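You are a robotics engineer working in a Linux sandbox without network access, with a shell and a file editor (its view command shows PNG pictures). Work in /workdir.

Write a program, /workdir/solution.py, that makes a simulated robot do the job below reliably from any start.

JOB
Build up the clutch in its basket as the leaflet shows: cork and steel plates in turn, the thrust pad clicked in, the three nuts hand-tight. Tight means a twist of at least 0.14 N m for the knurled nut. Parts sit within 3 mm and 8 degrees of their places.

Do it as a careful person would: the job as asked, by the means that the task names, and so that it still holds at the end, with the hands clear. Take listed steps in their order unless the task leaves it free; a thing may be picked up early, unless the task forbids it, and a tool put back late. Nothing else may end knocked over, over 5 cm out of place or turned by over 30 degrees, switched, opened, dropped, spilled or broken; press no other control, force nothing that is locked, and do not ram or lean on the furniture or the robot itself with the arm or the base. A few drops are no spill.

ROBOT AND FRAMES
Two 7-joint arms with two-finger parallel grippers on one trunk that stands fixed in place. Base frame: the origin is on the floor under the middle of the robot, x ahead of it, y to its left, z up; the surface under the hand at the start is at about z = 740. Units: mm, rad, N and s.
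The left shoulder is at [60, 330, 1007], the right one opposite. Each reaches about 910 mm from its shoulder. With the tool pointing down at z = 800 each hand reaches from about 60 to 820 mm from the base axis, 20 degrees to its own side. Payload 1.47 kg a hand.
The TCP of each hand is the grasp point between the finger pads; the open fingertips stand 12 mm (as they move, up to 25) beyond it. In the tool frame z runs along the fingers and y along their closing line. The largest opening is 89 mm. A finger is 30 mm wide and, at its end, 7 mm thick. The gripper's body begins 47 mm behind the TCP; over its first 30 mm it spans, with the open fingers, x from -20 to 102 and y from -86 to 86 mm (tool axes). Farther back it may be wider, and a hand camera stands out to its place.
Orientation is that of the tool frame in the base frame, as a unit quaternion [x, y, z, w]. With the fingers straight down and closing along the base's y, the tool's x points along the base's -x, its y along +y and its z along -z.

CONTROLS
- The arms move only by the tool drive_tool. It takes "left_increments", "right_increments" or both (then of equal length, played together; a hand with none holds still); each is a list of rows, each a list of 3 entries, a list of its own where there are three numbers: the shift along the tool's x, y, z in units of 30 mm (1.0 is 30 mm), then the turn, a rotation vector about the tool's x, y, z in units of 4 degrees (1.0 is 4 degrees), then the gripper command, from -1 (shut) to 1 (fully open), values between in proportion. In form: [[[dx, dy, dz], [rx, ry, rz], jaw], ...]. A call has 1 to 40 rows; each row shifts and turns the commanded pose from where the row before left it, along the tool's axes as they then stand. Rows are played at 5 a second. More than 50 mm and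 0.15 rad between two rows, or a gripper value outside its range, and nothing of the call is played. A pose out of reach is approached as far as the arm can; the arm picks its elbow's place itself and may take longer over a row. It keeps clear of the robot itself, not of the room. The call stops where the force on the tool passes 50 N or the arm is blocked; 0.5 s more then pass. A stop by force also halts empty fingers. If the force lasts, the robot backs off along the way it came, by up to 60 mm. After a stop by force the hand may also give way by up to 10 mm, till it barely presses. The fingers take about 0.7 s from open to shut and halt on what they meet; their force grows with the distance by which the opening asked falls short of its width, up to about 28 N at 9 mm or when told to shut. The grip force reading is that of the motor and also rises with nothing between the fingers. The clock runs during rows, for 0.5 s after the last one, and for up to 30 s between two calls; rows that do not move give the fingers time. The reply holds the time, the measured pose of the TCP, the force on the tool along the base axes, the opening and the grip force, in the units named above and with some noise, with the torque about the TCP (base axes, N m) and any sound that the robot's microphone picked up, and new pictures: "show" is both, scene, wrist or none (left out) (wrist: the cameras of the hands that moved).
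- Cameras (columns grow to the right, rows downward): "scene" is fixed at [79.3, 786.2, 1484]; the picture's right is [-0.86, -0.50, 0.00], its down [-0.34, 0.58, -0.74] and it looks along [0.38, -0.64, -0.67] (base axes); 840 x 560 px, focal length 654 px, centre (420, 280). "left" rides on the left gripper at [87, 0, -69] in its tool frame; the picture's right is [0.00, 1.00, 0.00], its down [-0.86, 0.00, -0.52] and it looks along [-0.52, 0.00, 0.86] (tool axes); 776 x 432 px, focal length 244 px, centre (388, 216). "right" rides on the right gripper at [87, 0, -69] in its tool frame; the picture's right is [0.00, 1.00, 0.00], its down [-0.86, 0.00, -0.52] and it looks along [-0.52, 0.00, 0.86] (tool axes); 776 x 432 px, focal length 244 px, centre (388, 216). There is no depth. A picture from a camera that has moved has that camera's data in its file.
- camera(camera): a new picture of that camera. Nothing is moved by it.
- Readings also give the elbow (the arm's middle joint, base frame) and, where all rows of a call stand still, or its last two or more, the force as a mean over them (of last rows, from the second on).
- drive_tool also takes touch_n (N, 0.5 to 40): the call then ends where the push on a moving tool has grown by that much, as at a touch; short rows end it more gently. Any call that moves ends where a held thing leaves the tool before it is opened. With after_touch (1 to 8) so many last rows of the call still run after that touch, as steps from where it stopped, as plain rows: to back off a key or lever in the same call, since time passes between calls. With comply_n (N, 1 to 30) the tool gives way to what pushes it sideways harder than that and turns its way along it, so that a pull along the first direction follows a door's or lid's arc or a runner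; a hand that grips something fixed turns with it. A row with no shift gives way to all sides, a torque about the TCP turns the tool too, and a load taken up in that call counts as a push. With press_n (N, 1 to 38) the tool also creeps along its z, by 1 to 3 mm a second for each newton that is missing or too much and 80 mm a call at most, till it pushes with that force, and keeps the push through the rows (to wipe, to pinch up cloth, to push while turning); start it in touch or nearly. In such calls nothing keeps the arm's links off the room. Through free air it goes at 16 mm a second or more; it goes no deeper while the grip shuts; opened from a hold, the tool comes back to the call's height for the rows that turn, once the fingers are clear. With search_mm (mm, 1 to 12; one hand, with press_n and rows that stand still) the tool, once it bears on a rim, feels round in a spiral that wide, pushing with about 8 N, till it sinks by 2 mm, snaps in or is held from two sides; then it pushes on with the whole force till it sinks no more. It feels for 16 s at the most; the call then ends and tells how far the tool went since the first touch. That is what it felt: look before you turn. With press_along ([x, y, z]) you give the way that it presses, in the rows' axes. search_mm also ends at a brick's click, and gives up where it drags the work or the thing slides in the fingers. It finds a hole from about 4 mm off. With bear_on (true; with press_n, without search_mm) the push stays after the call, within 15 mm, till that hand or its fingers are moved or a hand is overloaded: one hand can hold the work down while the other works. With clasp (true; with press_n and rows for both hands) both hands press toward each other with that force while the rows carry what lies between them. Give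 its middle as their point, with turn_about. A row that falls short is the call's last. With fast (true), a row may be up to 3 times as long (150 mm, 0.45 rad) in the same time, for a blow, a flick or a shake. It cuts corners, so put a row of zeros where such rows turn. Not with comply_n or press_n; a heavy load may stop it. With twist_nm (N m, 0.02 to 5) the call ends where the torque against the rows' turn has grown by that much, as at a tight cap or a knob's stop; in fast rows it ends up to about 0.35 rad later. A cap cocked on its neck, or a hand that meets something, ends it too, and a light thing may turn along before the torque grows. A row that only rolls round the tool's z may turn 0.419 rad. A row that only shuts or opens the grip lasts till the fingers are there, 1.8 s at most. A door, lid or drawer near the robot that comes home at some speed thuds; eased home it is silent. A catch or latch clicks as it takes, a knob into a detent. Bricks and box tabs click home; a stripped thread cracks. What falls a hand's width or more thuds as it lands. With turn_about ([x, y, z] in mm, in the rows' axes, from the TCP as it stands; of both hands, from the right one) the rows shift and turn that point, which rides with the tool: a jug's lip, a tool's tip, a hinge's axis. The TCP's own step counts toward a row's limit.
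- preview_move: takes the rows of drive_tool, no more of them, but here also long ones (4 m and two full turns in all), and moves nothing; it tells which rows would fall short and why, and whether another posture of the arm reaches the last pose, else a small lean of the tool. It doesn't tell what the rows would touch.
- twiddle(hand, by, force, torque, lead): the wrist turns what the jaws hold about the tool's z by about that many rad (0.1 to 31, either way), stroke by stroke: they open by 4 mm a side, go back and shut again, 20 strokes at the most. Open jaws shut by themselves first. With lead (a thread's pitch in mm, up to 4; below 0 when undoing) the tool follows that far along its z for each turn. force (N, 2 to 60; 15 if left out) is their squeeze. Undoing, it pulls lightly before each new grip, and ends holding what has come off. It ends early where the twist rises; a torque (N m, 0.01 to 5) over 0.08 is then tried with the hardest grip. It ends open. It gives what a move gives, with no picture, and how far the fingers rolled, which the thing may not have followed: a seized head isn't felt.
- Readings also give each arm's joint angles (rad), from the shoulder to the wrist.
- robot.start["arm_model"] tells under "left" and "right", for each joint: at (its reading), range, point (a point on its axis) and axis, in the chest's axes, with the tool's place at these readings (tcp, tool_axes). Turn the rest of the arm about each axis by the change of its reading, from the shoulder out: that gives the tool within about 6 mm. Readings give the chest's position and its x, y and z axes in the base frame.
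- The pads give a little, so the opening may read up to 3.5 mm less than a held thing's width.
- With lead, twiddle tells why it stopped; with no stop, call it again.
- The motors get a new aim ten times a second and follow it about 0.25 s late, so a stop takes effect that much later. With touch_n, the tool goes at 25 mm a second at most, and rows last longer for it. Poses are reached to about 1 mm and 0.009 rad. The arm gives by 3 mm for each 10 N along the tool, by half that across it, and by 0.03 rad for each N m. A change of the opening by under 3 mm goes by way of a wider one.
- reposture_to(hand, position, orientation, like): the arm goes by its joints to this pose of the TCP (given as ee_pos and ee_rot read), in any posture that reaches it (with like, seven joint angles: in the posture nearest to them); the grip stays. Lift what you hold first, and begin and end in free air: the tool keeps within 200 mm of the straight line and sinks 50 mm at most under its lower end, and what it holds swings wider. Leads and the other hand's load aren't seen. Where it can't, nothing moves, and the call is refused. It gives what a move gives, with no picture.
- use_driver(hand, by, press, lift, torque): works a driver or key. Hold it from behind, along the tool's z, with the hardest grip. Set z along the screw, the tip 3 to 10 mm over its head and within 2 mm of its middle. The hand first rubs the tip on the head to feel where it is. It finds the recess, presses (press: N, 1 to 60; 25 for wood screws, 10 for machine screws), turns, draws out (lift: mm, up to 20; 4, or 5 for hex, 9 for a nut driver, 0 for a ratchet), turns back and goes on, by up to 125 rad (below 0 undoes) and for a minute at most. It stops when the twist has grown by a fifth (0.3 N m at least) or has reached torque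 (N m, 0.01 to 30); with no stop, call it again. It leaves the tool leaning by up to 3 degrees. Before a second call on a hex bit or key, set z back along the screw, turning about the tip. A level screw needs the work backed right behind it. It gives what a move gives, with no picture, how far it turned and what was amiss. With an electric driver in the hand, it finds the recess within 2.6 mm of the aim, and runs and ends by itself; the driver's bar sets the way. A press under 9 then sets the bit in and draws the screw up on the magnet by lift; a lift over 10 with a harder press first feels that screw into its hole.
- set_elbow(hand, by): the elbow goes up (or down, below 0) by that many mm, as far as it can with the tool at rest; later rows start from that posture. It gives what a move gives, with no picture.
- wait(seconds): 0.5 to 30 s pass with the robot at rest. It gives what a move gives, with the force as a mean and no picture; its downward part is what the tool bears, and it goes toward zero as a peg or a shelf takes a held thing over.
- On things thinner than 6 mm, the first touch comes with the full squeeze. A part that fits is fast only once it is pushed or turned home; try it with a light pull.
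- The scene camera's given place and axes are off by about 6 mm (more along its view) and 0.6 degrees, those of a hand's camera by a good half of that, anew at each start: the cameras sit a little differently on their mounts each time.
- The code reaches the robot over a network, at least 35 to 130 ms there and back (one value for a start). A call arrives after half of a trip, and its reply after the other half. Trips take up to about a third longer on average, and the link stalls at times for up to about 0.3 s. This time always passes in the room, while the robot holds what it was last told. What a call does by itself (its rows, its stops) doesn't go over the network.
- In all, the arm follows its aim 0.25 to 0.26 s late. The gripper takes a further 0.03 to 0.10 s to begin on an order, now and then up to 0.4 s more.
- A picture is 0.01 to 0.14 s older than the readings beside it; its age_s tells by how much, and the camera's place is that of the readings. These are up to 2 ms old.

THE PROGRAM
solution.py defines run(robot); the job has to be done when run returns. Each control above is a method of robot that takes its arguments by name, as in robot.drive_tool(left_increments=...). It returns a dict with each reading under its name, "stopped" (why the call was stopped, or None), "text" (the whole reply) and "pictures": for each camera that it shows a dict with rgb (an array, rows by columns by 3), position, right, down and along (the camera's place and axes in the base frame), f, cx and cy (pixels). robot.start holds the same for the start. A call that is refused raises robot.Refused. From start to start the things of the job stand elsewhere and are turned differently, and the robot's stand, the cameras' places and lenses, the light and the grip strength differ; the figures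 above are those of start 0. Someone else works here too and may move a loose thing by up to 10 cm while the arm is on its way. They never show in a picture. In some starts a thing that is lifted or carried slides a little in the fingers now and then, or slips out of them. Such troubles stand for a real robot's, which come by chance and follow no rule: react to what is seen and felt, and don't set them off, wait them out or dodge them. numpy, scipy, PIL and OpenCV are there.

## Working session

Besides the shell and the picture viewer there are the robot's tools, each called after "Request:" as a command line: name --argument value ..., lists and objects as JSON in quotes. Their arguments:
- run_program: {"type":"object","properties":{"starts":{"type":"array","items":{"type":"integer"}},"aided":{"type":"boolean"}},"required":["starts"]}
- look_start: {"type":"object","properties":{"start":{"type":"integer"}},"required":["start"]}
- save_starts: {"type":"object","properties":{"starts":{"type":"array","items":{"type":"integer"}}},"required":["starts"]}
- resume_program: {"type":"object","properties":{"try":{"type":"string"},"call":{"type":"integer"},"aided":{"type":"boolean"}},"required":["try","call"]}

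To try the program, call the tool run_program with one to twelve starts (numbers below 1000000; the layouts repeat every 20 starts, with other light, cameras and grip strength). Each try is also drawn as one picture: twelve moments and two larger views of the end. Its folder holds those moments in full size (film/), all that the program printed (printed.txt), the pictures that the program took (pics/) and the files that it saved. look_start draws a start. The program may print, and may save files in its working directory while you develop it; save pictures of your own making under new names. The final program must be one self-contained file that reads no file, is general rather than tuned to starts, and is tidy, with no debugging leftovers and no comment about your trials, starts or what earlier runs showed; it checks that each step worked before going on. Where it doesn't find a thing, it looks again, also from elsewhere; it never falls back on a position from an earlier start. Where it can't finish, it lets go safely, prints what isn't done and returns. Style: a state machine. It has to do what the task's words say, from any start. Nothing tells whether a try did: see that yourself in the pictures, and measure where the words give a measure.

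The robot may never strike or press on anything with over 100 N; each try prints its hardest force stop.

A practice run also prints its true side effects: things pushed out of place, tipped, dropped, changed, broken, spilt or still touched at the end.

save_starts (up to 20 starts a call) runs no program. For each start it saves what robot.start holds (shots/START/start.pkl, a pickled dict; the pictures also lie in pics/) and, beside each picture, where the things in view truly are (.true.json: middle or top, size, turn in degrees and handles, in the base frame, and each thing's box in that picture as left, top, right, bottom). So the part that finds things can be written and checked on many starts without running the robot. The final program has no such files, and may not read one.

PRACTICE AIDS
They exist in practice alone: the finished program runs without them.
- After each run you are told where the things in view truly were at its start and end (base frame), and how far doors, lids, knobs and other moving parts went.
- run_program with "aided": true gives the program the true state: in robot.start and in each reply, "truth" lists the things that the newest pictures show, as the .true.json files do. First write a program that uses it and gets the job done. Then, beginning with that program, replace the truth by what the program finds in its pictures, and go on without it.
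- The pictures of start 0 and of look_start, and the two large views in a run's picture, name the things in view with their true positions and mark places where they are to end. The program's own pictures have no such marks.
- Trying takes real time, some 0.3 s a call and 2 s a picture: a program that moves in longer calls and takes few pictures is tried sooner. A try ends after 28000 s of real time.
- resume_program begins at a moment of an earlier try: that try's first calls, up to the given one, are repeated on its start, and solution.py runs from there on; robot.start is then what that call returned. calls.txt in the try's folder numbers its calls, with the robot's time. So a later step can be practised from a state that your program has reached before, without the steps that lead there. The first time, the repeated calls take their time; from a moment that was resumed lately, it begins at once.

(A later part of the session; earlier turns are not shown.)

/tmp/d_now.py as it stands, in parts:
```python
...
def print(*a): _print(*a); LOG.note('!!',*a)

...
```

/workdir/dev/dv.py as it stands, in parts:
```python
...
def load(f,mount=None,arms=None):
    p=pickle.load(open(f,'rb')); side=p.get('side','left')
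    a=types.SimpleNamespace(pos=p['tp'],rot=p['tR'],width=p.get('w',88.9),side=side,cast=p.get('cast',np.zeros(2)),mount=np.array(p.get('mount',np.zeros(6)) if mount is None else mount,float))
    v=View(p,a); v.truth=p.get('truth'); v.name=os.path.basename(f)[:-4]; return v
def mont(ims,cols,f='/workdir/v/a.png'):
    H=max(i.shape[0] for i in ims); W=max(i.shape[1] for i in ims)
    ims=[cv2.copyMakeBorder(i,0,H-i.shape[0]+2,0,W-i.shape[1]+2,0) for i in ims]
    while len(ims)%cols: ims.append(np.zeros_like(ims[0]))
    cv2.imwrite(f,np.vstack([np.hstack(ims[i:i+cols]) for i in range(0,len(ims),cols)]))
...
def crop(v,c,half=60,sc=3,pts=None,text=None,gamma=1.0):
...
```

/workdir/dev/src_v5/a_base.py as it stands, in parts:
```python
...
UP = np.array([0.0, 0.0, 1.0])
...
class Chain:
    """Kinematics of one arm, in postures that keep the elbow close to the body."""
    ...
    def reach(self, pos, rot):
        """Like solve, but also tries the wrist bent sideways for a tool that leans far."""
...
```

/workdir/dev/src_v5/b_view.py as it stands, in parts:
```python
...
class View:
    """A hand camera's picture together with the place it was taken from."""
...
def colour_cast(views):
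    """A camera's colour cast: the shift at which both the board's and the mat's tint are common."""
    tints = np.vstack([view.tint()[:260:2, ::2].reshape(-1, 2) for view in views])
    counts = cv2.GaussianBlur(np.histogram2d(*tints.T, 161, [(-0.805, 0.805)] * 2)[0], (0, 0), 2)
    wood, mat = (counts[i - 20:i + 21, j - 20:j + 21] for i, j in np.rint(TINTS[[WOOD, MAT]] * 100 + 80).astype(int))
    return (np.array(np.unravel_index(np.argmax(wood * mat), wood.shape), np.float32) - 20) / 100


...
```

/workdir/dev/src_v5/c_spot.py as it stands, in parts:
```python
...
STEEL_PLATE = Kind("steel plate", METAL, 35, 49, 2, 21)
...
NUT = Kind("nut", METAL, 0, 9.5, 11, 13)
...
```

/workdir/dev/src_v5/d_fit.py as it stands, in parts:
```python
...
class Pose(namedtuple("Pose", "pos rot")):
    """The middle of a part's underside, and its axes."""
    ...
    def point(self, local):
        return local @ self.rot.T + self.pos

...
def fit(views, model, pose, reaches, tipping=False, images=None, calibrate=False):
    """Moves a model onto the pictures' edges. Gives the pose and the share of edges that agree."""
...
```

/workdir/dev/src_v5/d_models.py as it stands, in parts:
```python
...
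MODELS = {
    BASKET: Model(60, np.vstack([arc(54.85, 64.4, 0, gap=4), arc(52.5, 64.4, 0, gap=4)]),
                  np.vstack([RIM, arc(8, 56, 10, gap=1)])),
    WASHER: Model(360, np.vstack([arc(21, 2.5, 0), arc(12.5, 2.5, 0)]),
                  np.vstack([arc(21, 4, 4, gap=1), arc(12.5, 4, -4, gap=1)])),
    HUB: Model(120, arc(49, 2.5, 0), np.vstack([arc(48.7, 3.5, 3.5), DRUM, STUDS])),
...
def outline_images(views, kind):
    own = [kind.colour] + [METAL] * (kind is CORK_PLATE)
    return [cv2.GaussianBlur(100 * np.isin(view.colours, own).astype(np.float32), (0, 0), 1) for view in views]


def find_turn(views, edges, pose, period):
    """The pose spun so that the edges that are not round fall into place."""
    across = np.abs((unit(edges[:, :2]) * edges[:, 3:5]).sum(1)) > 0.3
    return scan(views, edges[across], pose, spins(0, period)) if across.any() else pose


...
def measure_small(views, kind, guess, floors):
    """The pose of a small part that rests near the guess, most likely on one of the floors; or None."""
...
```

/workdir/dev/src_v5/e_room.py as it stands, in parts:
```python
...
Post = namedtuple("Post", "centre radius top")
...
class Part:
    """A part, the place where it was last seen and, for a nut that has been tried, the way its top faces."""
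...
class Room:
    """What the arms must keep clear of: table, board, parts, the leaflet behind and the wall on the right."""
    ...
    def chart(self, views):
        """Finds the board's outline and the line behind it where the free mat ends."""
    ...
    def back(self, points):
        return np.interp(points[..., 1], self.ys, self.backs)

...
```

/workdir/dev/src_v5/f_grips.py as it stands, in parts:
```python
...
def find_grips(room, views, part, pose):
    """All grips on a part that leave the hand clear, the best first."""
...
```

```bash
cd /workdir; python3 - <<'E'
import json,numpy as np,cv2
d='runs/036_start253/pics/'
P=np.array([603,16,749.])
ims=[]
for n in ['906_left','910_left','914_left','1240_left','1244_left','1248_left']:
    j=json.load(open(d+n+'.json')); im=cv2.imread(d+n+'.png')
    v=P-np.array(j['position']); z=v@j['along']; u=(j['cx']+j['f']*(v@j['right'])/z, j['cy']+j['f']*(v@j['down'])/z)
    sc=2.2; M=np.array([[sc,0,300-sc*u[0]],[0,sc,240-sc*u[1]]]); c=cv2.warpAffine(im,M,(600,480),flags=cv2.INTER_CUBIC); cv2.putText(c,n,(3,14),0,.5,(0,255,255)); ims.append(c)
cv2.imwrite('/tmp/a.png',np.vstack([np.hstack(ims[:3]),np.hstack(ims[3:])]))
E
sed -n 900,920p runs/036_start253/calls.txt; grep -n "nut" -A3 shots/*13/pics/*true.json 2>/dev/null | head -5; ls shots | head -100 | tr '\n' ' '
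```

```text
900 1327.2 s reposture_to
901 1328.3 s drive_tool
902 1328.4 s camera
903 1329.8 s drive_tool
904 1331.1 s drive_tool
905 1331.9 s drive_tool
906 1332.8 s drive_tool
907 1334.2 s drive_tool
908 1335.1 s drive_tool
909 1335.9 s drive_tool
910 1336.8 s drive_tool
911 1337.7 s drive_tool
912 1339.1 s drive_tool
913 1340.2 s drive_tool
914 1341.4 s drive_tool
915 1343.3 s reposture_to
916 1345.5 s drive_tool
917 1347.0 s drive_tool
918 1348.1 s drive_tool
919 1349.4 s drive_tool
920 1351.1 s reposture_to
shots/1013/pics/000_left.true.json:1:{"time_s": 0.0, "things": [{"name": "clutch basket", "centre": [500.0, 70.0, 784.0], "size": [124.0, 124.0, 64.0], "yaw": -90.0, "tilt": 0, "foot_top_z": [752.0, 816.0], "box": [330, 134, 422, 231]}, {"name": "thrust washer", "centre": [558.0, 170.0, 762.0], "size": [42.0, 42.0, 4.0], "yaw": -90.0, "tilt": 0, "foot_top_z": [760.0, 764.0], "box": [427, 201, 454, 224]}, {"name": "clutch hub", "centre": [348.0, 70.0, 781.0], "size": [98.0, 98.0, 58.0], "yaw": -70.0, "tilt": 0, "foot_top_z": [752.0, 810.0], "box": [332, 1, 416, 101]}, {"name": "cork plate", "centre": [365.0, 260.0, 761.0], "size": [111.0, 103.0, 3.0], "yaw": -60.0, "tilt": 0, "foot_top_z": [760.0, 763.0], "box": [487, 11, 585, 121]}, {"name": "steel plate", "centre": [365.0, -120.0, 761.0], "size": [98.0, 98.0, 2.0], "yaw": -78.0, "tilt": 0, "foot_top_z": [760.0, 762.0], "box": [168, 20, 257, 117]}, {"name": "cork plate", "centre": [515.0, 260.0, 761.0], "size": [111.0, 103.0, 3.0], "yaw": -63.0, "tilt": 0, "foot_top_z": [760.0, 763.0], "box": [467, 150, 543, 219]}, {"name": "steel plate", "centre": [515.0, -120.0, 761.0], "size": [98.0, 98.0, 2.0], "yaw": -107.0, "tilt": 0, "foot_top_z": [760.0, 762.0], "box": [216, 156, 284, 217]}, {"name": "cork plate", "centre":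 [365.0, 400.0, 761.0], "size": [111.0, 103.0, 3.0], "yaw": -57.0, "tilt": 0, "foot_top_z": [760.0, 763.0], "box": [599, 11, 707, 121]}, {"name": "steel plate", "centre": [515.0, -260.0, 761.0], "size": [98.0, 98.0, 2.0], "yaw": -40.0, "tilt": 0, "foot_top_z": [760.0, 762.0], "box": [119, 157, 193, 217]}, {"name": "cork plate", "centre": [515.0, 400.0, 761.0], "size": [111.0, 103.0, 3.0], "yaw": -61.0, "tilt": 0, "foot_top_z": [760.0, 763.0], "box": [557, 150, 638, 219]}, {"name": "pressure plate", "centre": [365.0, -260.0, 769.0], "size": [98.0, 98.0, 18.0], "yaw": -75.0, "tilt": 0, "foot_top_z": [760.0, 778.0], "box": [37, 19, 142, 118]}, {"name": "clutch spring", "centre": [255.0, 88.0, 750.0], "size": [14.0, 14.0, 20.0], "yaw": -174.0, "tilt": 0, "foot_top_z": [740.0, 760.0]}, {"name": "clutch spring", "centre": [403.0, -40.0, 762.0], "size": [14.0, 14.0, 20.0], "yaw": 2.0, "tilt": 0, "foot_top_z": [752.0, 772.0], "box": [280, 101, 296, 114]}, {"name": "clutch spring", "centre": [265.0, 207.0, 750.0], "size": [14.0, 14.0, 20.0], "yaw": -152.0, "tilt": 0, "foot_top_z": [740.0, 760.0]}, {"name": "thrust pad", "centre": [260.0, -142.0, 747.0], "size": [16.0, 16.0, 15.0], "yaw": -100.0, "tilt": 0, "foot_top_z": [740.0, 755.0]}, {"name": "knurled nut", "centre": [273.0, -217.0, 745.0], "size": [19.0, 19.0, 11.0], "yaw": 76.0, "tilt": 0, "foot_top_z": [740.0, 751.0]}]}
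--
shots/1013/pics/000_right.true.json:1:{"time_s": 0.0, "things": [{"name": "clutch basket", "centre": [500.0, 70.0, 784.0], "size": [124.0, 124.0, 64.0], "yaw": -90.0, "tilt": 0, "foot_top_z": [752.0, 816.0], "box": [511, 154, 627, 242]}, {"name": "thrust washer", "centre": [558.0, 170.0, 762.0], "size": [42.0, 42.0, 4.0], "yaw": -90.0, "tilt": 0, "foot_top_z": [760.0, 764.0], "box": [598, 215, 621, 235]}, {"name": "clutch hub", "centre": [348.0, 70.0, 781.0], "size": [98.0, 98.0, 58.0], "yaw": -70.0, "tilt": 0, "foot_top_z": [752.0, 810.0], "box": [558, 40, 659, 126]}, {"name": "cork plate", "centre": [365.0, 260.0, 761.0], "size": [111.0, 103.0, 3.0], "yaw": -60.0, "tilt": 0, "foot_top_z": [760.0, 763.0], "box": [692, 49, 776, 143]}, {"name": "steel plate", "centre": [365.0, -120.0, 761.0], "size": [98.0, 98.0, 2.0], "yaw": -78.0, "tilt": 0, "foot_top_z": [760.0, 762.0], "box": [416, 58, 491, 139]}, {"name": "cork plate", "centre": [515.0, 260.0, 761.0], "size": [111.0, 103.0, 3.0], "yaw": -63.0, "tilt": 0, "foot_top_z": [760.0, 763.0], "box": [635, 169, 717, 230]}, {"name": "steel plate", "centre": [515.0, -120.0, 761.0], "size": [98.0, 98.0, 2.0], "yaw": -107.0, "tilt": 0, "foot_top_z": [760.0, 762.0], "box": [411, 174, 471, 227]}, {"name": "cork plate", "centre": [365.0, 400.0, 761.0], "size": [111.0, 103.0, 3.0], "yaw": -57.0, "tilt": 0, "foot_top_z": [760.0, 763.0]}, {"name": "steel plate", "centre": [515.0, -260.0, 761.0], "size": [98.0, 98.0, 2.0], "yaw": -40.0, "tilt": 0, "foot_top_z": [760.0, 762.0], "box": [326, 174, 385, 227]}, {"name": "cork plate", "centre": [515.0, 400.0, 761.0], "size": [111.0, 103.0, 3.0], "yaw": -61.0, "tilt": 0, "foot_top_z": [760.0, 763.0], "box": [719, 174, 776, 230]}, {"name": "pressure plate", "centre": [365.0, -260.0, 769.0], "size":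 [98.0, 98.0, 18.0], "yaw": -75.0, "tilt": 0, "foot_top_z": [760.0, 778.0], "box": [309, 58, 384, 141]}, {"name": "clutch spring", "centre": [255.0, 88.0, 750.0], "size": [14.0, 14.0, 20.0], "yaw": -174.0, "tilt": 0, "foot_top_z": [740.0, 760.0]}, {"name": "clutch spring", "centre": [403.0, -40.0, 762.0], "size": [14.0, 14.0, 20.0], "yaw": 2.0, "tilt": 0, "foot_top_z": [752.0, 772.0], "box": [499, 125, 514, 138]}, {"name": "clutch spring", "centre": [265.0, 207.0, 750.0], "size": [14.0, 14.0, 20.0], "yaw": -152.0, "tilt": 0, "foot_top_z": [740.0, 760.0], "box": [732, 0, 766, 12]}, {"name": "thrust pad", "centre": [260.0, -142.0, 747.0], "size": [16.0, 16.0, 15.0], "yaw": -100.0, "tilt": 0, "foot_top_z": [740.0, 755.0], "box": [436, 0, 451, 10]}, {"name": "knurled nut", "centre": [273.0, -217.0, 745.0], "size": [19.0, 19.0, 11.0], "yaw": 76.0, "tilt": 0, "foot_top_z": [740.0, 751.0], "box": [370, 5, 387, 26]}]}
--
shots/1013/pics/000_scene.true.json:1:{"time_s": 0.0, "things": [{"name": "clutch basket", "centre": [500.0, 70.0, 784.0], "size": [124.0, 124.0, 64.0], "yaw": -90.0, "tilt": 0, "foot_top_z": [752.0, 816.0], "box": [327, 255, 454, 333]}, {"name": "thrust washer", "centre": [558.0, 170.0, 762.0], "size": [42.0, 42.0, 4.0], "yaw": -90.0, "tilt": 0, "foot_top_z": [760.0, 764.0], "box": [294, 313, 328, 327]}, {"name": "clutch hub", "centre": [348.0, 70.0, 781.0], "size": [98.0, 98.0, 58.0], "yaw": -70.0, "tilt": 0, "foot_top_z": [752.0, 810.0], "box": [455, 285, 534, 348]}, {"name": "cork plate", "centre": [365.0, 260.0, 761.0], "size": [111.0, 103.0, 3.0], "yaw": -60.0, "tilt": 0, "foot_top_z": [760.0, 763.0], "box": [352, 356, 452, 402]}, {"name": "steel plate", "centre": [365.0, -120.0, 761.0], "size": [98.0, 98.0, 2.0], "yaw": -78.0, "tilt": 0, "foot_top_z": [760.0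, 762.0], "box": [506, 274, 573, 295]}, {"name": "cork plate", "centre": [515.0, 260.0, 761.0], "size": [111.0, 103.0, 3.0], "yaw": -63.0, "tilt": 0, "foot_top_z": [760.0, 763.0], "box": [243, 332, 339, 371]}, {"name": "steel plate", "centre": [515.0, -120.0, 761.0], "size": [98.0, 98.0, 2.0], "yaw": -107.0, "tilt": 0, "foot_top_z": [760.0, 762.0], "box": [430, 260, 481, 279]}, {"name": "cork plate", "centre": [365.0, 400.0, 761.0], "size": [111.0, 103.0, 3.0], "yaw": -57.0, "tilt": 0, "foot_top_z": [760.0, 763.0], "box": [261, 405, 378, 467]}, {"name": "steel plate", "centre": [515.0, -260.0, 761.0], "size": [98.0, 98.0, 2.0], "yaw": -40.0, "tilt": 0, "foot_top_z": [760.0, 762.0], "box": [460, 241, 517, 257]}, {"name": "cork plate", "centre": [515.0, 400.0, 761.0], "size": [111.0, 103.0, 3.0], "yaw": -61.0, "tilt": 0, "foot_top_z": [760.0, 763.0], "box": [143, 373, 258, 424]}, {"name": "pressure plate", "centre": [365.0, -260.0, 769.0], "size": [98.0, 98.0, 18.0], "yaw": -75.0, "tilt": 0, "foot_top_z": [760.0, 778.0], "box": [542, 249, 604, 271]}, {"name": "clutch spring", "centre": [255.0, 88.0, 750.0], "size": [14.0, 14.0, 20.0], "yaw": -174.0, "tilt": 0, "foot_top_z": [740.0, 760.0], "box": [553, 345, 565, 363]}, {"name": "clutch spring", "centre": [403.0, -40.0, 762.0], "size": [14.0, 14.0, 20.0], "yaw": 2.0, "tilt": 0, "foot_top_z": [752.0, 772.0], "box": [487, 286, 497, 302]}, {"name": "clutch spring", "centre": [265.0, 207.0, 750.0], "size": [14.0, 14.0, 20.0], "yaw": -152.0, "tilt": 0, "foot_top_z": [740.0, 760.0], "box": [503, 379, 517, 400]}, {"name": "thrust pad", "centre": [260.0, -142.0, 747.0], "size": [16.0, 16.0, 15.0], "yaw": -100.0, "tilt": 0, "foot_top_z": [740.0, 755.0], "box": [608, 294, 620, 306]}, {"name": "knurled nut", "centre": [273.0, -217.0,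 745.0], "size": [19.0, 19.0, 11.0], "yaw": 76.0, "tilt": 0, "foot_top_z": [740.0, 751.0], "box": [613, 281, 627, 292]}]}
0 1 10 1000 1001 1002 1003 1004 1005 1006 1007 1008 1009 1010 1011 1012 1013 1014 1015 1016 1017 1018 1019 1020 1021 1022 1023 1024 1025 1026 1027 1028 1029 1030 1031 1032 1033 1034 1035 1036 1037 1038 1039 1040 1041 1042 1043 1044 1045 1046 1047 1048 1049 1050 1051 1052 1053 1054 1055 1056 1057 1058 1059 11 12 13 14 15 16 17 18 19 2 20 21 27 3 30 35 4 48 5 6 7 8 9 
```

View /tmp/a.png

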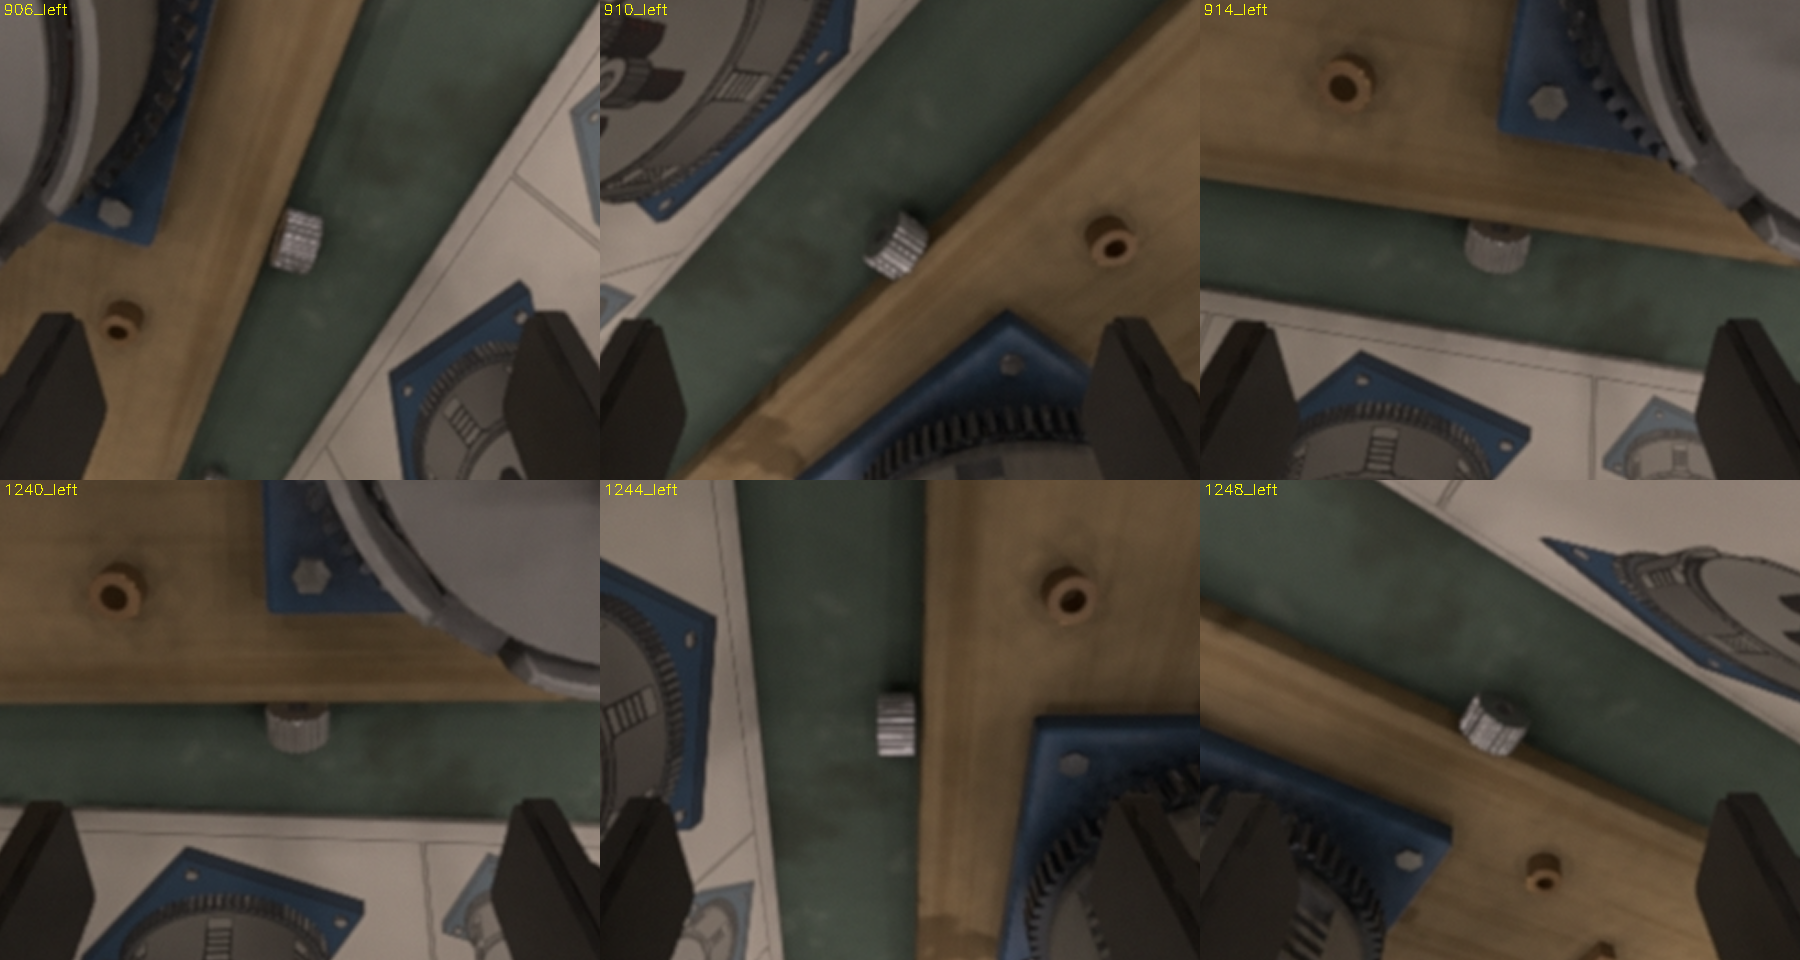

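```bash
cd /workdir/dev; sed -n 1,110p src/b_view.py; sed -n '/^class Arm/,$p' src/a_base.py; sed -n '/def grasp/,/def holding/p' src/g_job.py
```

```text
# ---------------------------------------------------------------- pictures

WOOD, MAT, METAL, BRASS, RED, BLUE, CORK, HIDDEN = range(8)
TINTS = np.array([(0.10, -0.26), (-0.20, -0.10), (-0.05, 0.02), (0.17, -0.52),
                  (0.60, -0.20), (-0.27, 0.22), (0.26, -0.27)], np.float32)  # log R/G, log B/G


class View:
    """A hand camera's picture together with the place it was taken from."""

    def __init__(self, picture, arm):
        self.picture, self.arm, self.opening = picture, arm, arm.width
        self.rgb, self.focal = picture["rgb"], picture["f"]
        self.middle = np.array([picture["cx"], picture["cy"]]) - 0.5
        given = np.array([picture[name] for name in ("right", "down", "along")], float).T
        self.given_axes = Rotation.from_matrix(given).as_matrix()
        self.tool_rot = self.given_axes @ spin(-90) @ turn([0, CAMERA_PITCH, 0])
        self.tool_pos = picture["position"] - self.tool_rot @ CAMERA_IN_TOOL
        self.remount(arm.mount)

    def remount(self, mount):
        """Corrects the camera's given place by a shift and a turn in its own axes."""
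        self.place = self.picture["position"] + self.given_axes @ mount[:3]
        self.axes = self.given_axes @ turn(mount[3:])

    def project(self, points):
        local = (points - self.place) @ self.axes
        return local[..., :2] / np.maximum(local[..., 2:], 1.0) * self.focal + self.middle

    def sample(self, image, pixels, smooth=True, outside=0):
        """The image's values at an array of pixel places."""
        grid = pixels.astype(np.float32).reshape(len(pixels), -1, 2)
        values = cv2.remap(image, grid, None, cv2.INTER_LINEAR if smooth else cv2.INTER_NEAREST,
                           borderMode=cv2.BORDER_CONSTANT, borderValue=(outside,) * 4)
        return values.reshape(pixels.shape[:-1] + image.shape[2:])

    def paint(self, image, points, value):
        """Fills the part of an image that the hull of the points takes up."""
        if ((points - self.place) @ self.axes[:, 2]).min() > 5:
            cv2.fillConvexPoly(image, cv2.convexHull(self.project(points).round().astype(np.int32)), value)

    @cached_property
    def covered(self):
        """Mask of the pixels that the gripper fills."""
        mask = np.zeros(self.rgb.shape[:2], np.uint8)
        mask[375:] = 1
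        for points, side in itertools.product(finger_shape(self.opening), (1, -1)):
            self.paint(mask, (points * [1, side, 1]) @ self.tool_rot.T + self.tool_pos, 1)
        return cv2.dilate(mask, np.ones((5, 5), np.uint8))

    @cached_property
    def shades(self):
        """The picture, lightly smoothed, with its dark tones spread."""
        return cv2.GaussianBlur(np.sqrt(self.rgb.astype(np.float32) * 255), (0, 0), 0.6)

    def tint(self):
        """Each pixel's colour without its brightness."""
        logs = np.log(cv2.GaussianBlur(self.rgb.astype(np.float32), (0, 0), 0.7) + 6)
        return logs[..., ::2] - logs[..., 1:2]

    @cached_property
    def colours(self):
        tint = self.tint()
        nearest = np.argmin([((tint - known) ** 2).sum(-1) for known in TINTS + self.arm.cast], axis=0)
        return np.where(self.covered, HIDDEN, nearest).astype(np.uint8)

    def colours_at(self, points):
        return self.sample(self.colours, self.project(points), smooth=False, outside=HIDDEN)

    def slant(self, points):
        """Tangent of the angle between the line of sight and the vertical."""
        sight = points - self.place
        return np.hypot(sight[..., 0], sight[..., 1]) / -sight[..., 2]


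def colour_cast(views):
    """A camera's colour cast: the shift at which both the board's and the mat's tint are common."""
    tints = np.vstack([view.tint()[:260:2, ::2].reshape(-1, 2) for view in views])
    counts = cv2.GaussianBlur(np.histogram2d(*tints.T, 161, [(-0.805, 0.805)] * 2)[0], (0, 0), 2)
    wood, mat = (counts[i - 20:i + 21, j - 20:j + 21] for i, j in np.rint(TINTS[[WOOD, MAT]] * 100 + 80).astype(int))
    return (np.array(np.unravel_index(np.argmax(wood * mat), wood.shape), np.float32) - 20) / 100


def level_grid(low, high, z, gap):
    """Points on a level, as an image whose rows run along x and columns along y."""
    xs, ys = np.meshgrid(np.arange(low[0], high[0], gap), np.arange(low[1], high[1], gap), indexing="ij")
    return np.stack([xs, ys, np.full_like(xs, z)], -1)

class Arm:
    """One arm: its latest readings, the pose it was told to hold, and its camera's calibration."""

    def __init__(self, robot, side):
        self.robot, self.side, self.sign = robot, side, 1 if side == "left" else -1
        self.chain = Chain(robot.start, side)
        self.bias, self.offsets = np.zeros(3), np.c_[0.1 * np.eye(4), np.zeros(4)]
        self.snapped = False
        self.read(robot.start)
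        self.aim, self.aim_rot, self.opening = self.pos, self.rot, self.width
        self.mount, self.cast = np.zeros(6), np.zeros(2)
        self.load = np.zeros((0, 3))

    def shape(self):
        """Points on the hand and on what it holds, in the tool frame."""
        return np.vstack([hand_shape(self.width), self.load])

    def read(self, reply):
        self.pos = np.array(reply[self.side + "_ee_pos"]) + self.bias
        self.rot = Rotation.from_quat(reply[self.side + "_ee_rot"]).as_matrix()
        self.force = np.array(reply[self.side + "_wrist_force"], float)
        self.width = reply[self.side + "_gripper_width"]
        self.joints = np.array(reply[self.side + "_joint angles"], float)
        self.stopped = reply["stopped"]
        for sound in re.findall(r"\b(snap|pop)\b", "".join(re.findall("heard:.*", reply["text"]))):
            self.snapped = sound == "snap"

    def row(self, shift=(0, 0, 0), roll=(0, 0, 0)):
        jaw = float(np.clip(2 * self.opening / FULL_OPEN - 1, -1, 1))
        return [[float(v) / 30 for v in shift], [float(v) / 4 for v in roll], jaw]

    def play(self, rows, **options):
        self.read(self.robot.drive_tool(**{self.side + "_increments": rows}, **options))

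    def move(self, pos, rot=None, step=30.0, **options):
        """Goes along a straight line; tells whether it got to the end."""
        pos, rot = np.array(pos, float), self.aim_rot if rot is None else rot
        way, roll = pos - self.aim, turn_of(self.aim_rot.T @ rot)
        count = max(1, math.ceil(np.linalg.norm(way) / step), math.ceil(np.linalg.norm(roll) / 7))
        rows = [self.row((self.aim_rot @ turn(roll * i / count)).T @ way / count, roll / count)
                for i in range(count)]
        for first in range(0, count, 40):
            self.play(rows[first:first + 40], **options)
            if self.stopped:
                break
        if self.stopped and "row's line" in self.stopped:
            self.aim = self.aim + unit(way) * ((self.pos - self.aim) @ unit(way))
        elif self.stopped:
            self.aim, self.aim_rot = self.pos, self.rot
        else:
            self.aim, self.aim_rot = pos, rot
        return not self.stopped

    def feel(self, pos, force=3.0):
        """Goes slowly down to a place until something is touched; tells how high over it that was."""
        return 0.0 if self.move(pos, step=5, touch_n=force) else self.pos[2] - pos[2]

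    def press(self, force, rows, **options):
        """Plays rows while pushing down."""
        self.play(rows, press_n=force, press_along=(self.aim_rot.T @ -UP).tolist(), **options)
        self.rest()

    def roll(self, wrist, pace=23.0, **options):
        """Rolls the tool till the last joint reads so much, for 40 rows at the most; tells what stopped it."""
        angle = np.clip(math.degrees(self.joints[6] - wrist), -40 * pace, 40 * pace)
        count = min(max(1, math.ceil(abs(angle) / pace)), 40)
        self.play([self.row(roll=(0, 0, angle / count))] * count, **options)
        stop = self.stopped or ""
        if stop:
            self.rest()
        else:
            self.aim_rot = self.aim_rot @ spin(angle)
        return stop

    def rest(self):
        """Tells the hand to hold the pose that it has."""
        if not self.reposture(self.pos - self.bias, self.rot, self.joints):
            self.aim, self.aim_rot = self.pos, self.rot

    def wiggle(self, force, pivot, angle, shift):
        """Pushes down while rocking about an upright axis through the pivot and circling a little."""
        share = np.linspace(0, 1, 41)
        phases, size = 2 * math.pi * share * (2 if angle < 15 else 1), shift * np.sin(math.pi * share)
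        path = np.c_[size * np.cos(6 * math.pi * share), size * np.sin(6 * math.pi * share), 0 * size]
        steps = zip(np.diff(path, axis=0) @ self.aim_rot, np.outer(np.diff(angle * np.sin(phases)), self.aim_rot[2]))
        about = self.aim_rot.T @ (at_height(pivot, self.aim[2]) - self.aim)
        self.press(force, [self.row(*step) for step in steps], turn_about=about.tolist())

    def settle(self, pos, rot=None, within=0.5, tries=4):
        """Goes to a pose and trims away what the readings show to be left over."""
        self.move(pos, rot)
        for _ in range(tries):
            miss = self.pos - pos
            if self.stopped or (np.linalg.norm(miss[:2]) < within and abs(miss[2]) < 2 * within):
                break
            self.aim = self.aim + miss * (0.9 if np.linalg.norm(miss) > 1.5 else 0.65)
            self.move(pos)

    def reposture(self, pos, rot, joints):
        """Swings to a pose by the joints; tells whether the robot took the order."""
        try:
            self.read(self.robot.reposture_to(
                hand=self.side, position=[float(v) for v in pos],
                orientation=Rotation.from_matrix(rot).as_quat().tolist(), like=joints.tolist()))
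        except self.robot.Refused:
            return False
        self.aim, self.aim_rot = (self.pos, self.rot) if self.stopped else (np.array(pos, float), rot)
        return True

    def set_opening(self, opening, rows=1):
        self.opening = opening
        self.play([self.row()] * rows)

    def look(self):
        """A new view. Comparing its place with the readings tells their offset, and the camera's along its axis."""
        view = View(self.robot.camera(camera=self.side)["pictures"][self.side], self)
        reading, slope = self.pos - self.bias, np.c_[np.eye(3), view.given_axes[:, 2]]
        self.offsets += slope.T @ np.c_[slope, view.tool_pos - reading]
        *bias, ahead = np.linalg.solve(self.offsets[:, :4], self.offsets[:, 4])
        self.bias, self.pos = np.array(bias), reading + bias
        view.tool_pos = view.tool_pos - ahead * view.given_axes[:, 2]
        return view

    def grasp(self):
        arm, grip, kind, above = self.arm, self.grip, self.part.kind, self.arm.aim
        arm.set_opening(grip.width + PLAY)
        near = grip.pos + UP * min(above[2] - grip.pos[2], 8 if kind in THIN else 16)
        if arm.feel(near) < 1.5:
            arm.settle(near, within=1.2)
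            arm.feel(grip.pos)
        if arm.pos[2] > grip.pos[2] + 2.3:
            arm.move(above)
            arm.set_opening(FULL_OPEN)
            self.blocked.append(grip.rot)
            if len(self.blocked) > 2:
                self.fail_part("leaves the fingers no room")
            return self.approach
        arm.settle(grip.pos, within=0.7, tries=3)
        if grip.grounded:
            arm.feel(grip.pos - UP * 4, force=2)
        arm.set_opening(0, rows=2)
        held = self.pose.within(arm.pos, arm.rot)
        out = math.copysign(HOLDS[kind].out, held.pos[1])
        self.held = Pose(held.pos + (0, out - held.point(UP * kind.height / 2)[1], 0), held.rot)
        if not (self.holding() and arm.move(grip.pos + UP * 8, step=4) and self.holding()):
            arm.feel(grip.pos)
            self.let_go(above[2])
            self.fail_part("did not stay in the fingers")
        arm.load = outline_points(kind, self.held)
        self.room.parts.remove(self.part)
        level = self.pose.pos[2] if self.pose.tilt < 4 else self.room.ground(self.part.pos)
        self.stands.append(Part(kind, at_height(self.part.pos, level)))
        arm.move(at_height(above, max(above[2], grip.pos[2] + 40)), step=15)
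        self.check_hold()
        return self.carry if grip.ready and arm is self.left else self.set_down

    def holding(self):
```

```bash
cd /workdir/dev; sed -n '/^class Chain/,/^class Arm/p' src/a_base.py; grep -n "def tip_length" -A6 src/*.py; ls ../runs/036_start253/pics/*.png | xargs -n1 basename | sort -n | head -70 | tr '\n' ' '
```

```text
class Chain:
    """Kinematics of one arm, in postures that keep the elbow close to the body."""

    def __init__(self, start, side):
        model = start["arm_model"][side]
        chest, axes = np.array(start["chest position"]), np.array(start["chest axes"])
        self.readings = np.array(model["at"])
        self.limits = np.array(model["range"])
        self.points = np.array(model["point"]) @ axes + chest
        self.axes = unit(np.array(model["axis"]) @ axes)
        self.tcp = np.array(model["tcp"]) @ axes + chest
        self.tool = (np.array(model["tool_axes"]) @ axes).T
        self.shoulder = self.points[0]
        self.beside_wall = side == "right"

    def forward(self, joints):
        rot, shift, points, axes = np.eye(3), np.zeros(3), [], []
        for point, axis, angle in zip(self.points, self.axes, joints - self.readings):
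            points.append(rot @ point + shift)
            axes.append(rot @ axis)
            rot = rot @ cv2.Rodrigues(axis * angle)[0]
            shift = points[-1] - rot @ point
        return rot @ self.tcp + shift, rot @ self.tool, np.array(points), np.array(axes)

    def rightmost(self, joints):
        """The least y of the elbow's and the wrist's housings."""
        _, _, points, axes = self.forward(joints)
        return min(points[3, 1] - 90 * abs(axes[3, 1]) - 40, points[4, 1] - 110)

    def solve(self, pos, rot, wrist=(0.0, 1.1)):
        """Joint angles for a pose, or None where it is out of easy reach."""
        out = pos - 250 * rot[:, 2] - self.shoulder
        swing, twist, moving = math.radians(bearing(out)), 0.0, [0, 1, 3, 4, 5, 6]
        if self.beside_wall and swing > 0:  # an elbow that leans back must not swing out
            twist, moving = swing * np.clip((570 - math.hypot(*out[:2])) / 170, 0, 1), [1, 2, 3, 4, 5, 6]
        joints = np.array([swing - twist, 0.3 * (twist == 0), twist, 1.5, *wrist, 0.0])
        _, first, _, axes = self.forward(joints)
        joints[6] = np.radians(turn_of(rot @ first.T)) @ axes[6]
        for _ in range(30):
            now, now_rot, points, axes = self.forward(joints)
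            miss = np.r_[pos - now, 300 * np.radians(turn_of(rot @ now_rot.T))]
            if np.linalg.norm(miss) < 0.1:
                joints[[4, 6]] = wrap(joints[[4, 6]], 2 * math.pi)
                inside = (joints > self.limits[:, 0] + 0.1) & (joints < self.limits[:, 1] - 0.1)
                unfolded = 0.75 < joints[3] < 2.98 and apart(points[6], self.shoulder) > 225
                return joints if inside.all() and unfolded else None
            slope = np.vstack([np.cross(axes, now - points).T, 300 * axes.T])[:, moving]
            step = np.linalg.solve(slope.T @ slope + 100 * np.eye(6), slope.T @ miss)
            joints[moving] += step * min(1.0, 0.5 / np.abs(step).max())
        return None

    def reach(self, pos, rot):
        """Like solve, but also tries the wrist bent sideways for a tool that leans far."""
        for wrist in [(0.0, 1.1)] + [(1.2, 1.5), (-1.2, 1.5)] * int(rot[2, 2] > -0.8):
            joints = self.solve(pos, rot, wrist)
            if joints is not None:
                return joints
        return None


class Arm:
src/a_base.py:71:def tip_length(width):
src/a_base.py-72-    """How far the fingertips stand beyond the TCP at this opening."""
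src/a_base.py-73-    return math.sqrt(55 ** 2 - (width / 2 - 9) ** 2) - 29.1
src/a_base.py-74-
src/a_base.py-75-
src/a_base.py-76-class Trouble(Exception):
src/a_base.py-77-    """A step did not work as it should."""
000_left.png 000_right.png 000_scene.png 001_right.png 006_left.png 009_left.png 011_left.png 014_left.png 016_left.png 018_left.png 021_left.png 023_left.png 026_left.png 028_left.png 033_right.png 035_right.png 038_right.png 040_right.png 042_right.png 045_right.png 048_right.png 050_right.png 052_right.png 055_right.png 057_right.png 060_right.png 062_right.png 065_right.png 067_right.png 071_left.png 073_left.png 076_left.png 078_left.png 080_left.png 083_left.png 085_left.png 087_left.png 090_left.png 092_left.png 095_left.png 098_left.png 101_left.png 104_left.png 106_left.png 110_left.png 124_left.png 144_left.png 146_left.png 149_left.png 152_left.png 154_left.png 159_left.png 172_left.png 193_left.png 196_left.png 199_left.png 201_left.png 204_left.png 206_left.png 218_left.png 239_left.png 241_left.png 244_left.png 247_left.png 249_left.png 251_left.png 264_left.png 289_left.png 291_left.png 294_left.png 
```

```bash
cd /workdir/dev; cat > r1.py <<'E'
from dv import *
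import json
def mk(run,mounts={}):
    arms={s:types.SimpleNamespace(width=88.9,side=s,cast=np.zeros(2),mount=np.zeros(6)) for s in('left','right')}
    d=f'/workdir/runs/{run}/pics/'
    names={int(os.path.basename(f).split('_')[0]):os.path.basename(f)[:-4] for f in glob.glob(d+'*.png') if not os.path.basename(f).startswith('000')}
    def V(n):
        j=json.load(open(d+names[n]+'.json')); j={k:(np.array(v) if isinstance(v,list) else v) for k,v in j.items()}
        j['rgb']=cv2.imread(d+names[n]+'.png')[:,:,::-1].copy(); v=View(j,arms[names[n].split('_')[1]]); v.name=names[n]; return v
    return arms,V,names
def calib(views,arm,pos):
    model=MODELS[STEEL_PLATE]
    pose, _ = fit(views, model.outline, Pose(pos, np.eye(3)), (14, 8), images=outline_images(views, STEEL_PLATE))
    pose, _ = fit(views, model.outline, pose, (10, 6, 3), images=outline_images(views, STEEL_PLATE), calibrate=True)
    pose = find_turn(views, model.edges, pose, model.period)
    pose, share = fit(views, model.edges, pose, (2.5, 1.5, 1.5), tipping=True, calibrate=True)
    print('cal',pose.pos,share,arm.mount)
def setup(run,plate):
    arms,V,names=mk(run); ns=sorted(names)
    L=[n for n in ns[2:] if 'left' in names[n]][:9]; R=[n for n in ns[2:] if 'right' in names[n]]
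    arms['left'].cast=colour_cast([V(n) for n in L]); arms['right'].cast=colour_cast([V(n) for n in R[:6]])
    calib([V(n) for n in R[6:15]],arms['right'],np.array(plate,float))
    calib([V(n) for n in ns if n>R[14]][:9],arms['left'],np.array(plate,float))
    return arms,V,names,L+R[:6]
if __name__=='__main__':
    arms,V,names,sv=setup('036_start253',(365,-120,760))
    room=Room(-580); room.chart([V(n) for n in sv]); print(room.board.pos,room.board.yaw,room.board_size,room.back(np.array([[600,y,0] for y in range(-100,120,20)])))
    room.fixed=[Post(np.array([500,70,752.]),60,818),Post(np.array([500,70,752.]),31,849)]
    start=pickle.load(open('/workdir/shots/1013/start.pkl','rb')); ch={s:Chain(start,s) for s in arms}
    for ns in ((906,910,914),(1129,1137,1141),(1240,1244,1248,1252),(1180,1182,1186)):
        vs_=[V(n) for n in ns]
        pose=measure_small(vs_,NUT,np.array([603,16,747.]),np.array([740,752.]))
        if pose is None: print('none'); continue
        print(pose.point(UP*5.5),pose.axis)
        part=Part(NUT,pose.point(UP*5.5)-UP*5.5)
        G=find_grips(room,vs_,part,pose); print(len(G))
        for g in G[:8]: print('  ',round(g.cost),g.pos,g.rot[:,2],g.rot[:,0],g.width,[ch[s].reach(g.pos,g.rot) is not None for s in ch])
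E
python3 r1.py
```

```text
cal [ 365.11 -120.68  759.22] 0.9480719794344473 [ 0.02  1.22  4.93 -0.04 -0.43 -0.16]
cal [ 364.82 -119.3   759.86] 0.9554759467758445 [ 1.71 -0.69 -0.77 -0.08 -0.17 -0.04]
[440.  70. 752.] 0.0 [158. 394.] [648. 650. 650. 650. 652. 652. 652. 654. 654. 656. 658.]
[602.72  16.72 749.5 ] [1. 0. 0.]
0
[602.83  16.57 749.5 ] [1. 0. 0.]
0
[602.96  16.81 749.5 ] [-1.    0.04  0.  ]
0
[603.15  15.14 749.5 ] [1. 0. 0.]
0
```

```bash
cd /workdir/dev; cat ed.py; cat > r2.py <<'E'
from r1 import *
import dv
arms,V,names,sv=setup('036_start231',(315,-70,760))
ns=sorted(names)
# list views close to the spring
for P in ([575,171,747.],):
    for n in ns:
        j=json.load(open(f'/workdir/runs/036_start231/pics/{names[n]}.json')); v=np.array(P)-j['position']; d=np.linalg.norm(v)
        if d<185 and v@j['along']/d>0.75 and n>500: print(names[n],np.round(j['position']),round(d))
E
python3 r2.py
```

```text
def sub(f,a,b,n=1):
    f=f if '/' in f or f in('d.py','dbg.py') else 'src/'+f
    s=open(f).read(); assert s.count(a)>=1,(f,a); open(f,'w').write(s.replace(a,b) if n==0 else s.replace(a,b,n))
def between(f,a,b,new):
    """replace from a up to (not including) b"""
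    f='src/'+f; s=open(f).read(); i=s.index(a); j=s.index(b,i+1); open(f,'w').write(s[:i]+new+s[j:])
cal [315.43 -69.29 758.91] 0.9571917808219178 [-1.63  3.36 -5.3   0.02  0.11 -0.06]
cal [313.05 -71.84 772.25] 0.5574402467232074 [0. 0. 0. 0. 0. 0.]
808_left [548. 260. 890.] 170
812_left [620.  87. 890.] 172
814_left [499. 104. 891.] 176
818_left [516. 238. 869.] 152
865_left [490. 160. 892.] 168
870_left [615. 259. 898.] 180
874_left [515. 251. 891.] 175
878_left [512. 250. 869.] 159
888_left [516. 180. 884.] 150
897_left [521. 143. 887.] 153
958_left [494. 165. 891.] 165
964_left [616. 267. 899.] 184
966_left [518. 257. 891.] 177
970_left [513. 250. 868.] 157
980_left [518. 161. 887.] 151
1047_right [570. 255. 904.] 178
1049_right [640. 107. 890.] 169
1054_right [611. 198. 908.] 167
1062_right [612. 181. 908.] 166
1072_right [548.  94. 848.] 129
1132_left [478. 109. 891.] 185
1136_left [637. 142. 892.] 160
1138_left [560. 266. 891.] 173
1141_left [628. 175. 889.] 152
```

```bash
cd /workdir/dev; cat > r2.py <<'E'
from r1 import *
arms,V,names=mk('036_start231')
ims=[crop(V(n),[575,171,747.],half=55,sc=3,gamma=0.7) for n in (808,812,814,818,865,870,874,878,888,897,958,964,966,970,980,1047,1049,1054,1062,1072,1132,1136,1138,1141)]
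mont(ims,6,'/tmp/a.png')
print([names[n] for n in sorted(names) if 790<n<1200])
E
python3 r2.py
```

```text
['800_left', '802_left', '808_left', '812_left', '814_left', '818_left', '834_left', '836_left', '838_left', '840_left', '842_left', '844_left', '846_left', '848_left', '851_left', '855_right', '857_right', '859_right', '861_right', '865_left', '867_left', '870_left', '874_left', '878_left', '888_left', '897_left', '914_left', '916_left', '918_left', '920_left', '922_left', '924_left', '926_left', '928_left', '930_left', '932_left', '934_left', '936_left', '940_right', '942_right', '944_right', '946_right', '948_right', '950_right', '952_right', '954_right', '958_left', '960_left', '964_left', '966_left', '970_left', '980_left', '996_left', '998_left', '1000_left', '1003_left', '1005_left', '1007_left', '1009_left', '1011_left', '1013_left', '1016_left', '1018_left', '1020_left', '1022_left', '1024_left', '1026_left', '1030_right', '1032_right', '1034_right', '1036_right', '1038_right', '1040_right', '1042_right', '1045_right', '1047_right', '1049_right', '1051_right', '1054_right', '1062_right', '1072_right', '1092_left', '1094_left', '1096_left', '1098_left', '1100_left', '1102_left', '1104_left', '1106_left', '1108_left', '1110_left', '1112_left', '1114_left', '1118_right', '1120_right', '1122_right', '1124_right', '1126_right', '1128_right', '1132_left', '1136_left', '1138_left', '1141_left', '1159_left', '1161_left', '1163_left', '1165_left', '1188_left', '1190_left', '1192_left', '1194_left']
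```

View /tmp/a.png

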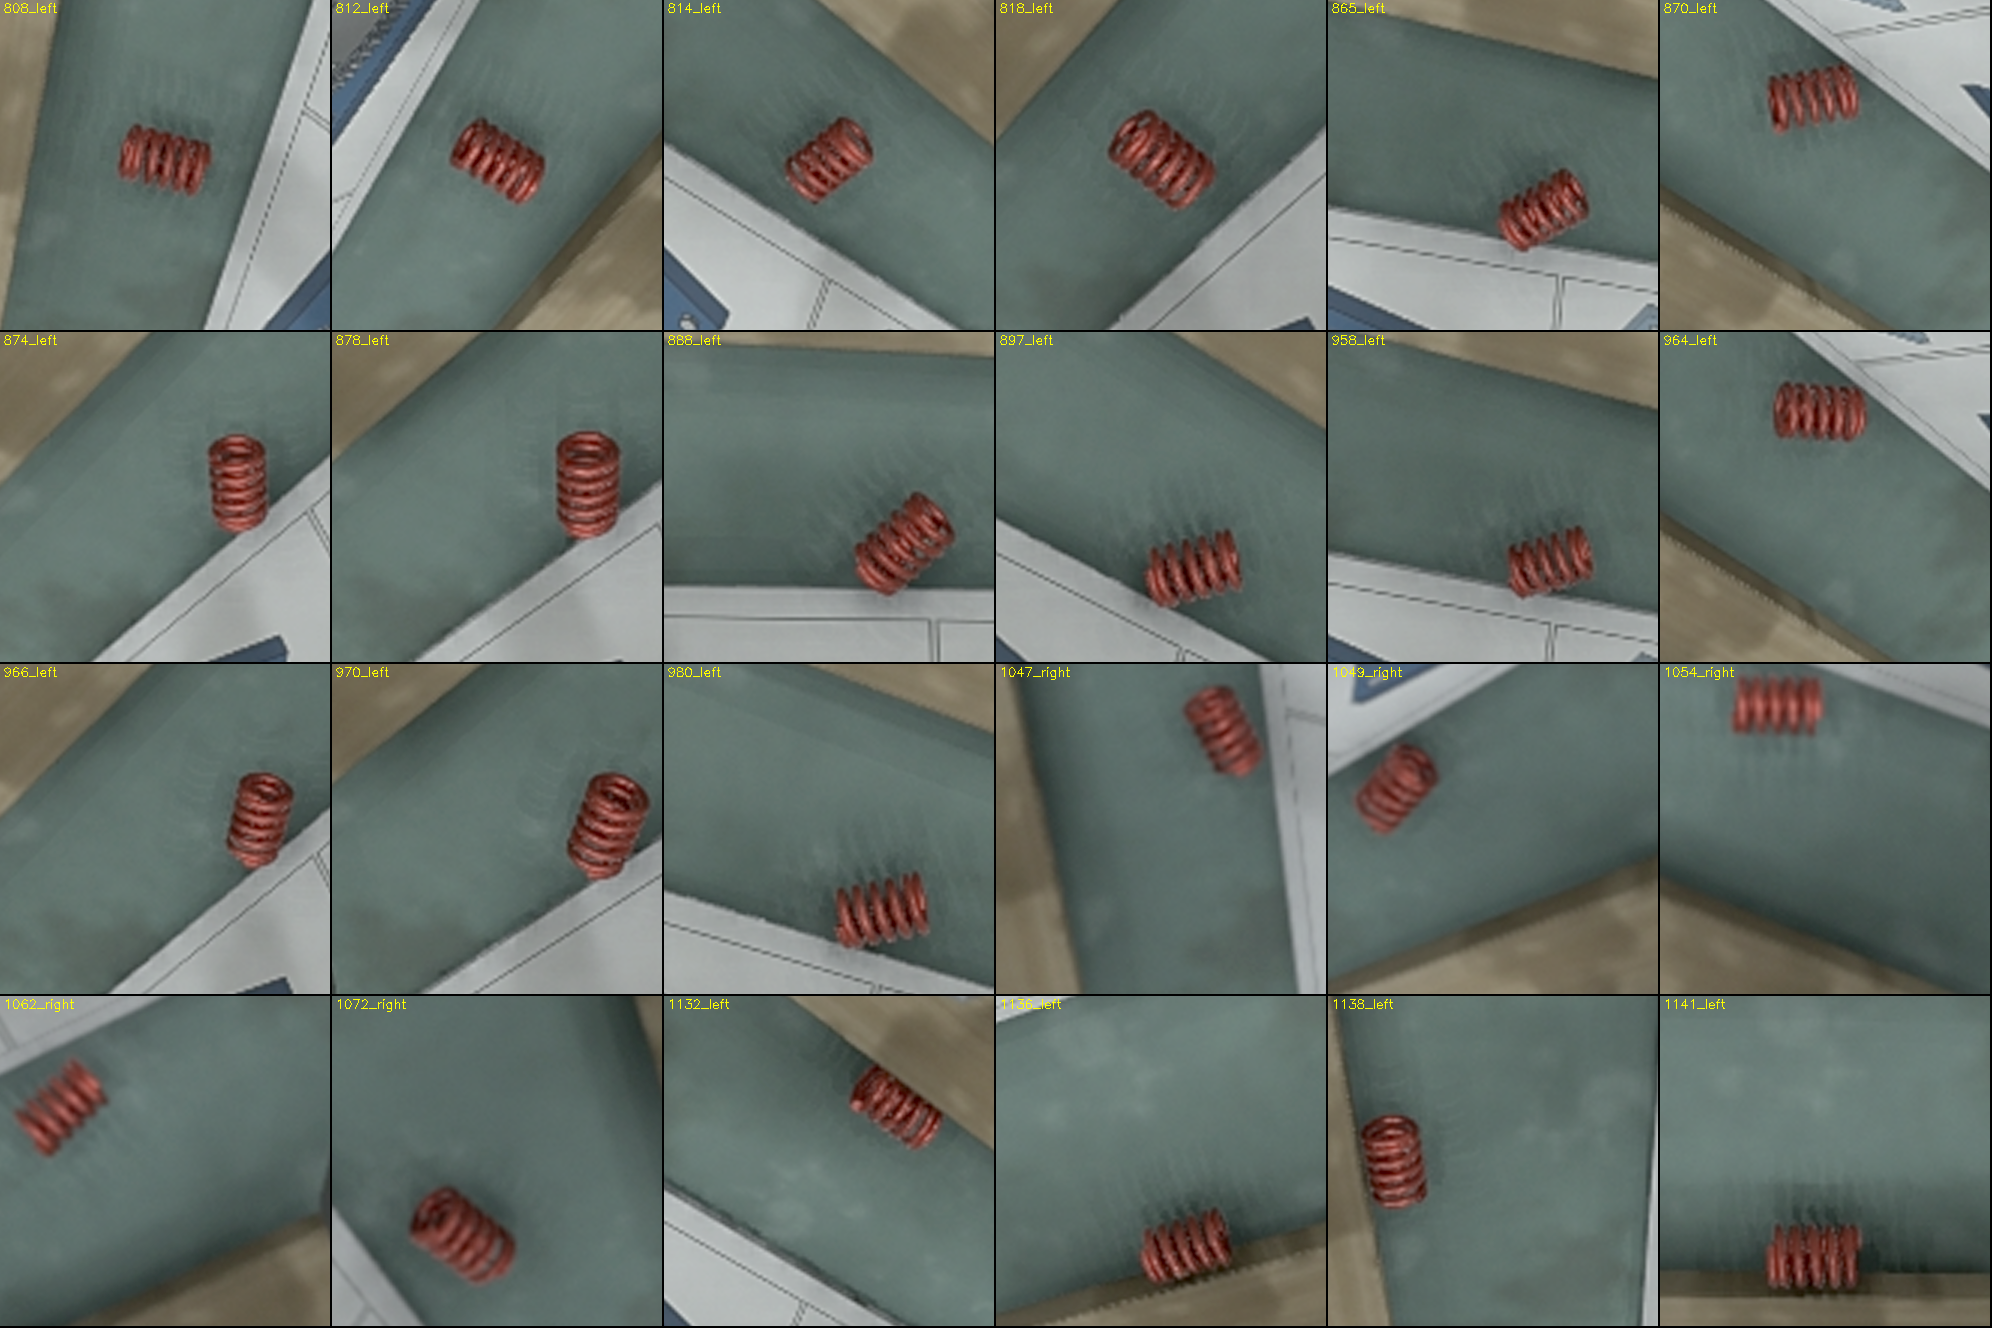

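```bash
cd /workdir/dev; cat > r2.py <<'E'
from r1 import *
arms,V,names=mk('036_start231'); ns=sorted(names)
print([names[n] for n in ns[:45]])
E
python3 r2.py
```

```text
['001_right', '005_left', '009_left', '011_left', '013_left', '016_left', '018_left', '020_left', '023_left', '025_left', '027_left', '032_right', '034_right', '037_right', '039_right', '041_right', '044_right', '046_right', '048_right', '051_right', '053_right', '055_right', '058_right', '060_right', '062_right', '066_left', '069_left', '071_left', '073_left', '076_left', '078_left', '081_left', '083_left', '085_left', '088_left', '090_left', '093_left', '096_left', '099_left', '101_left', '105_left', '119_left', '138_left', '140_left', '144_left']
```

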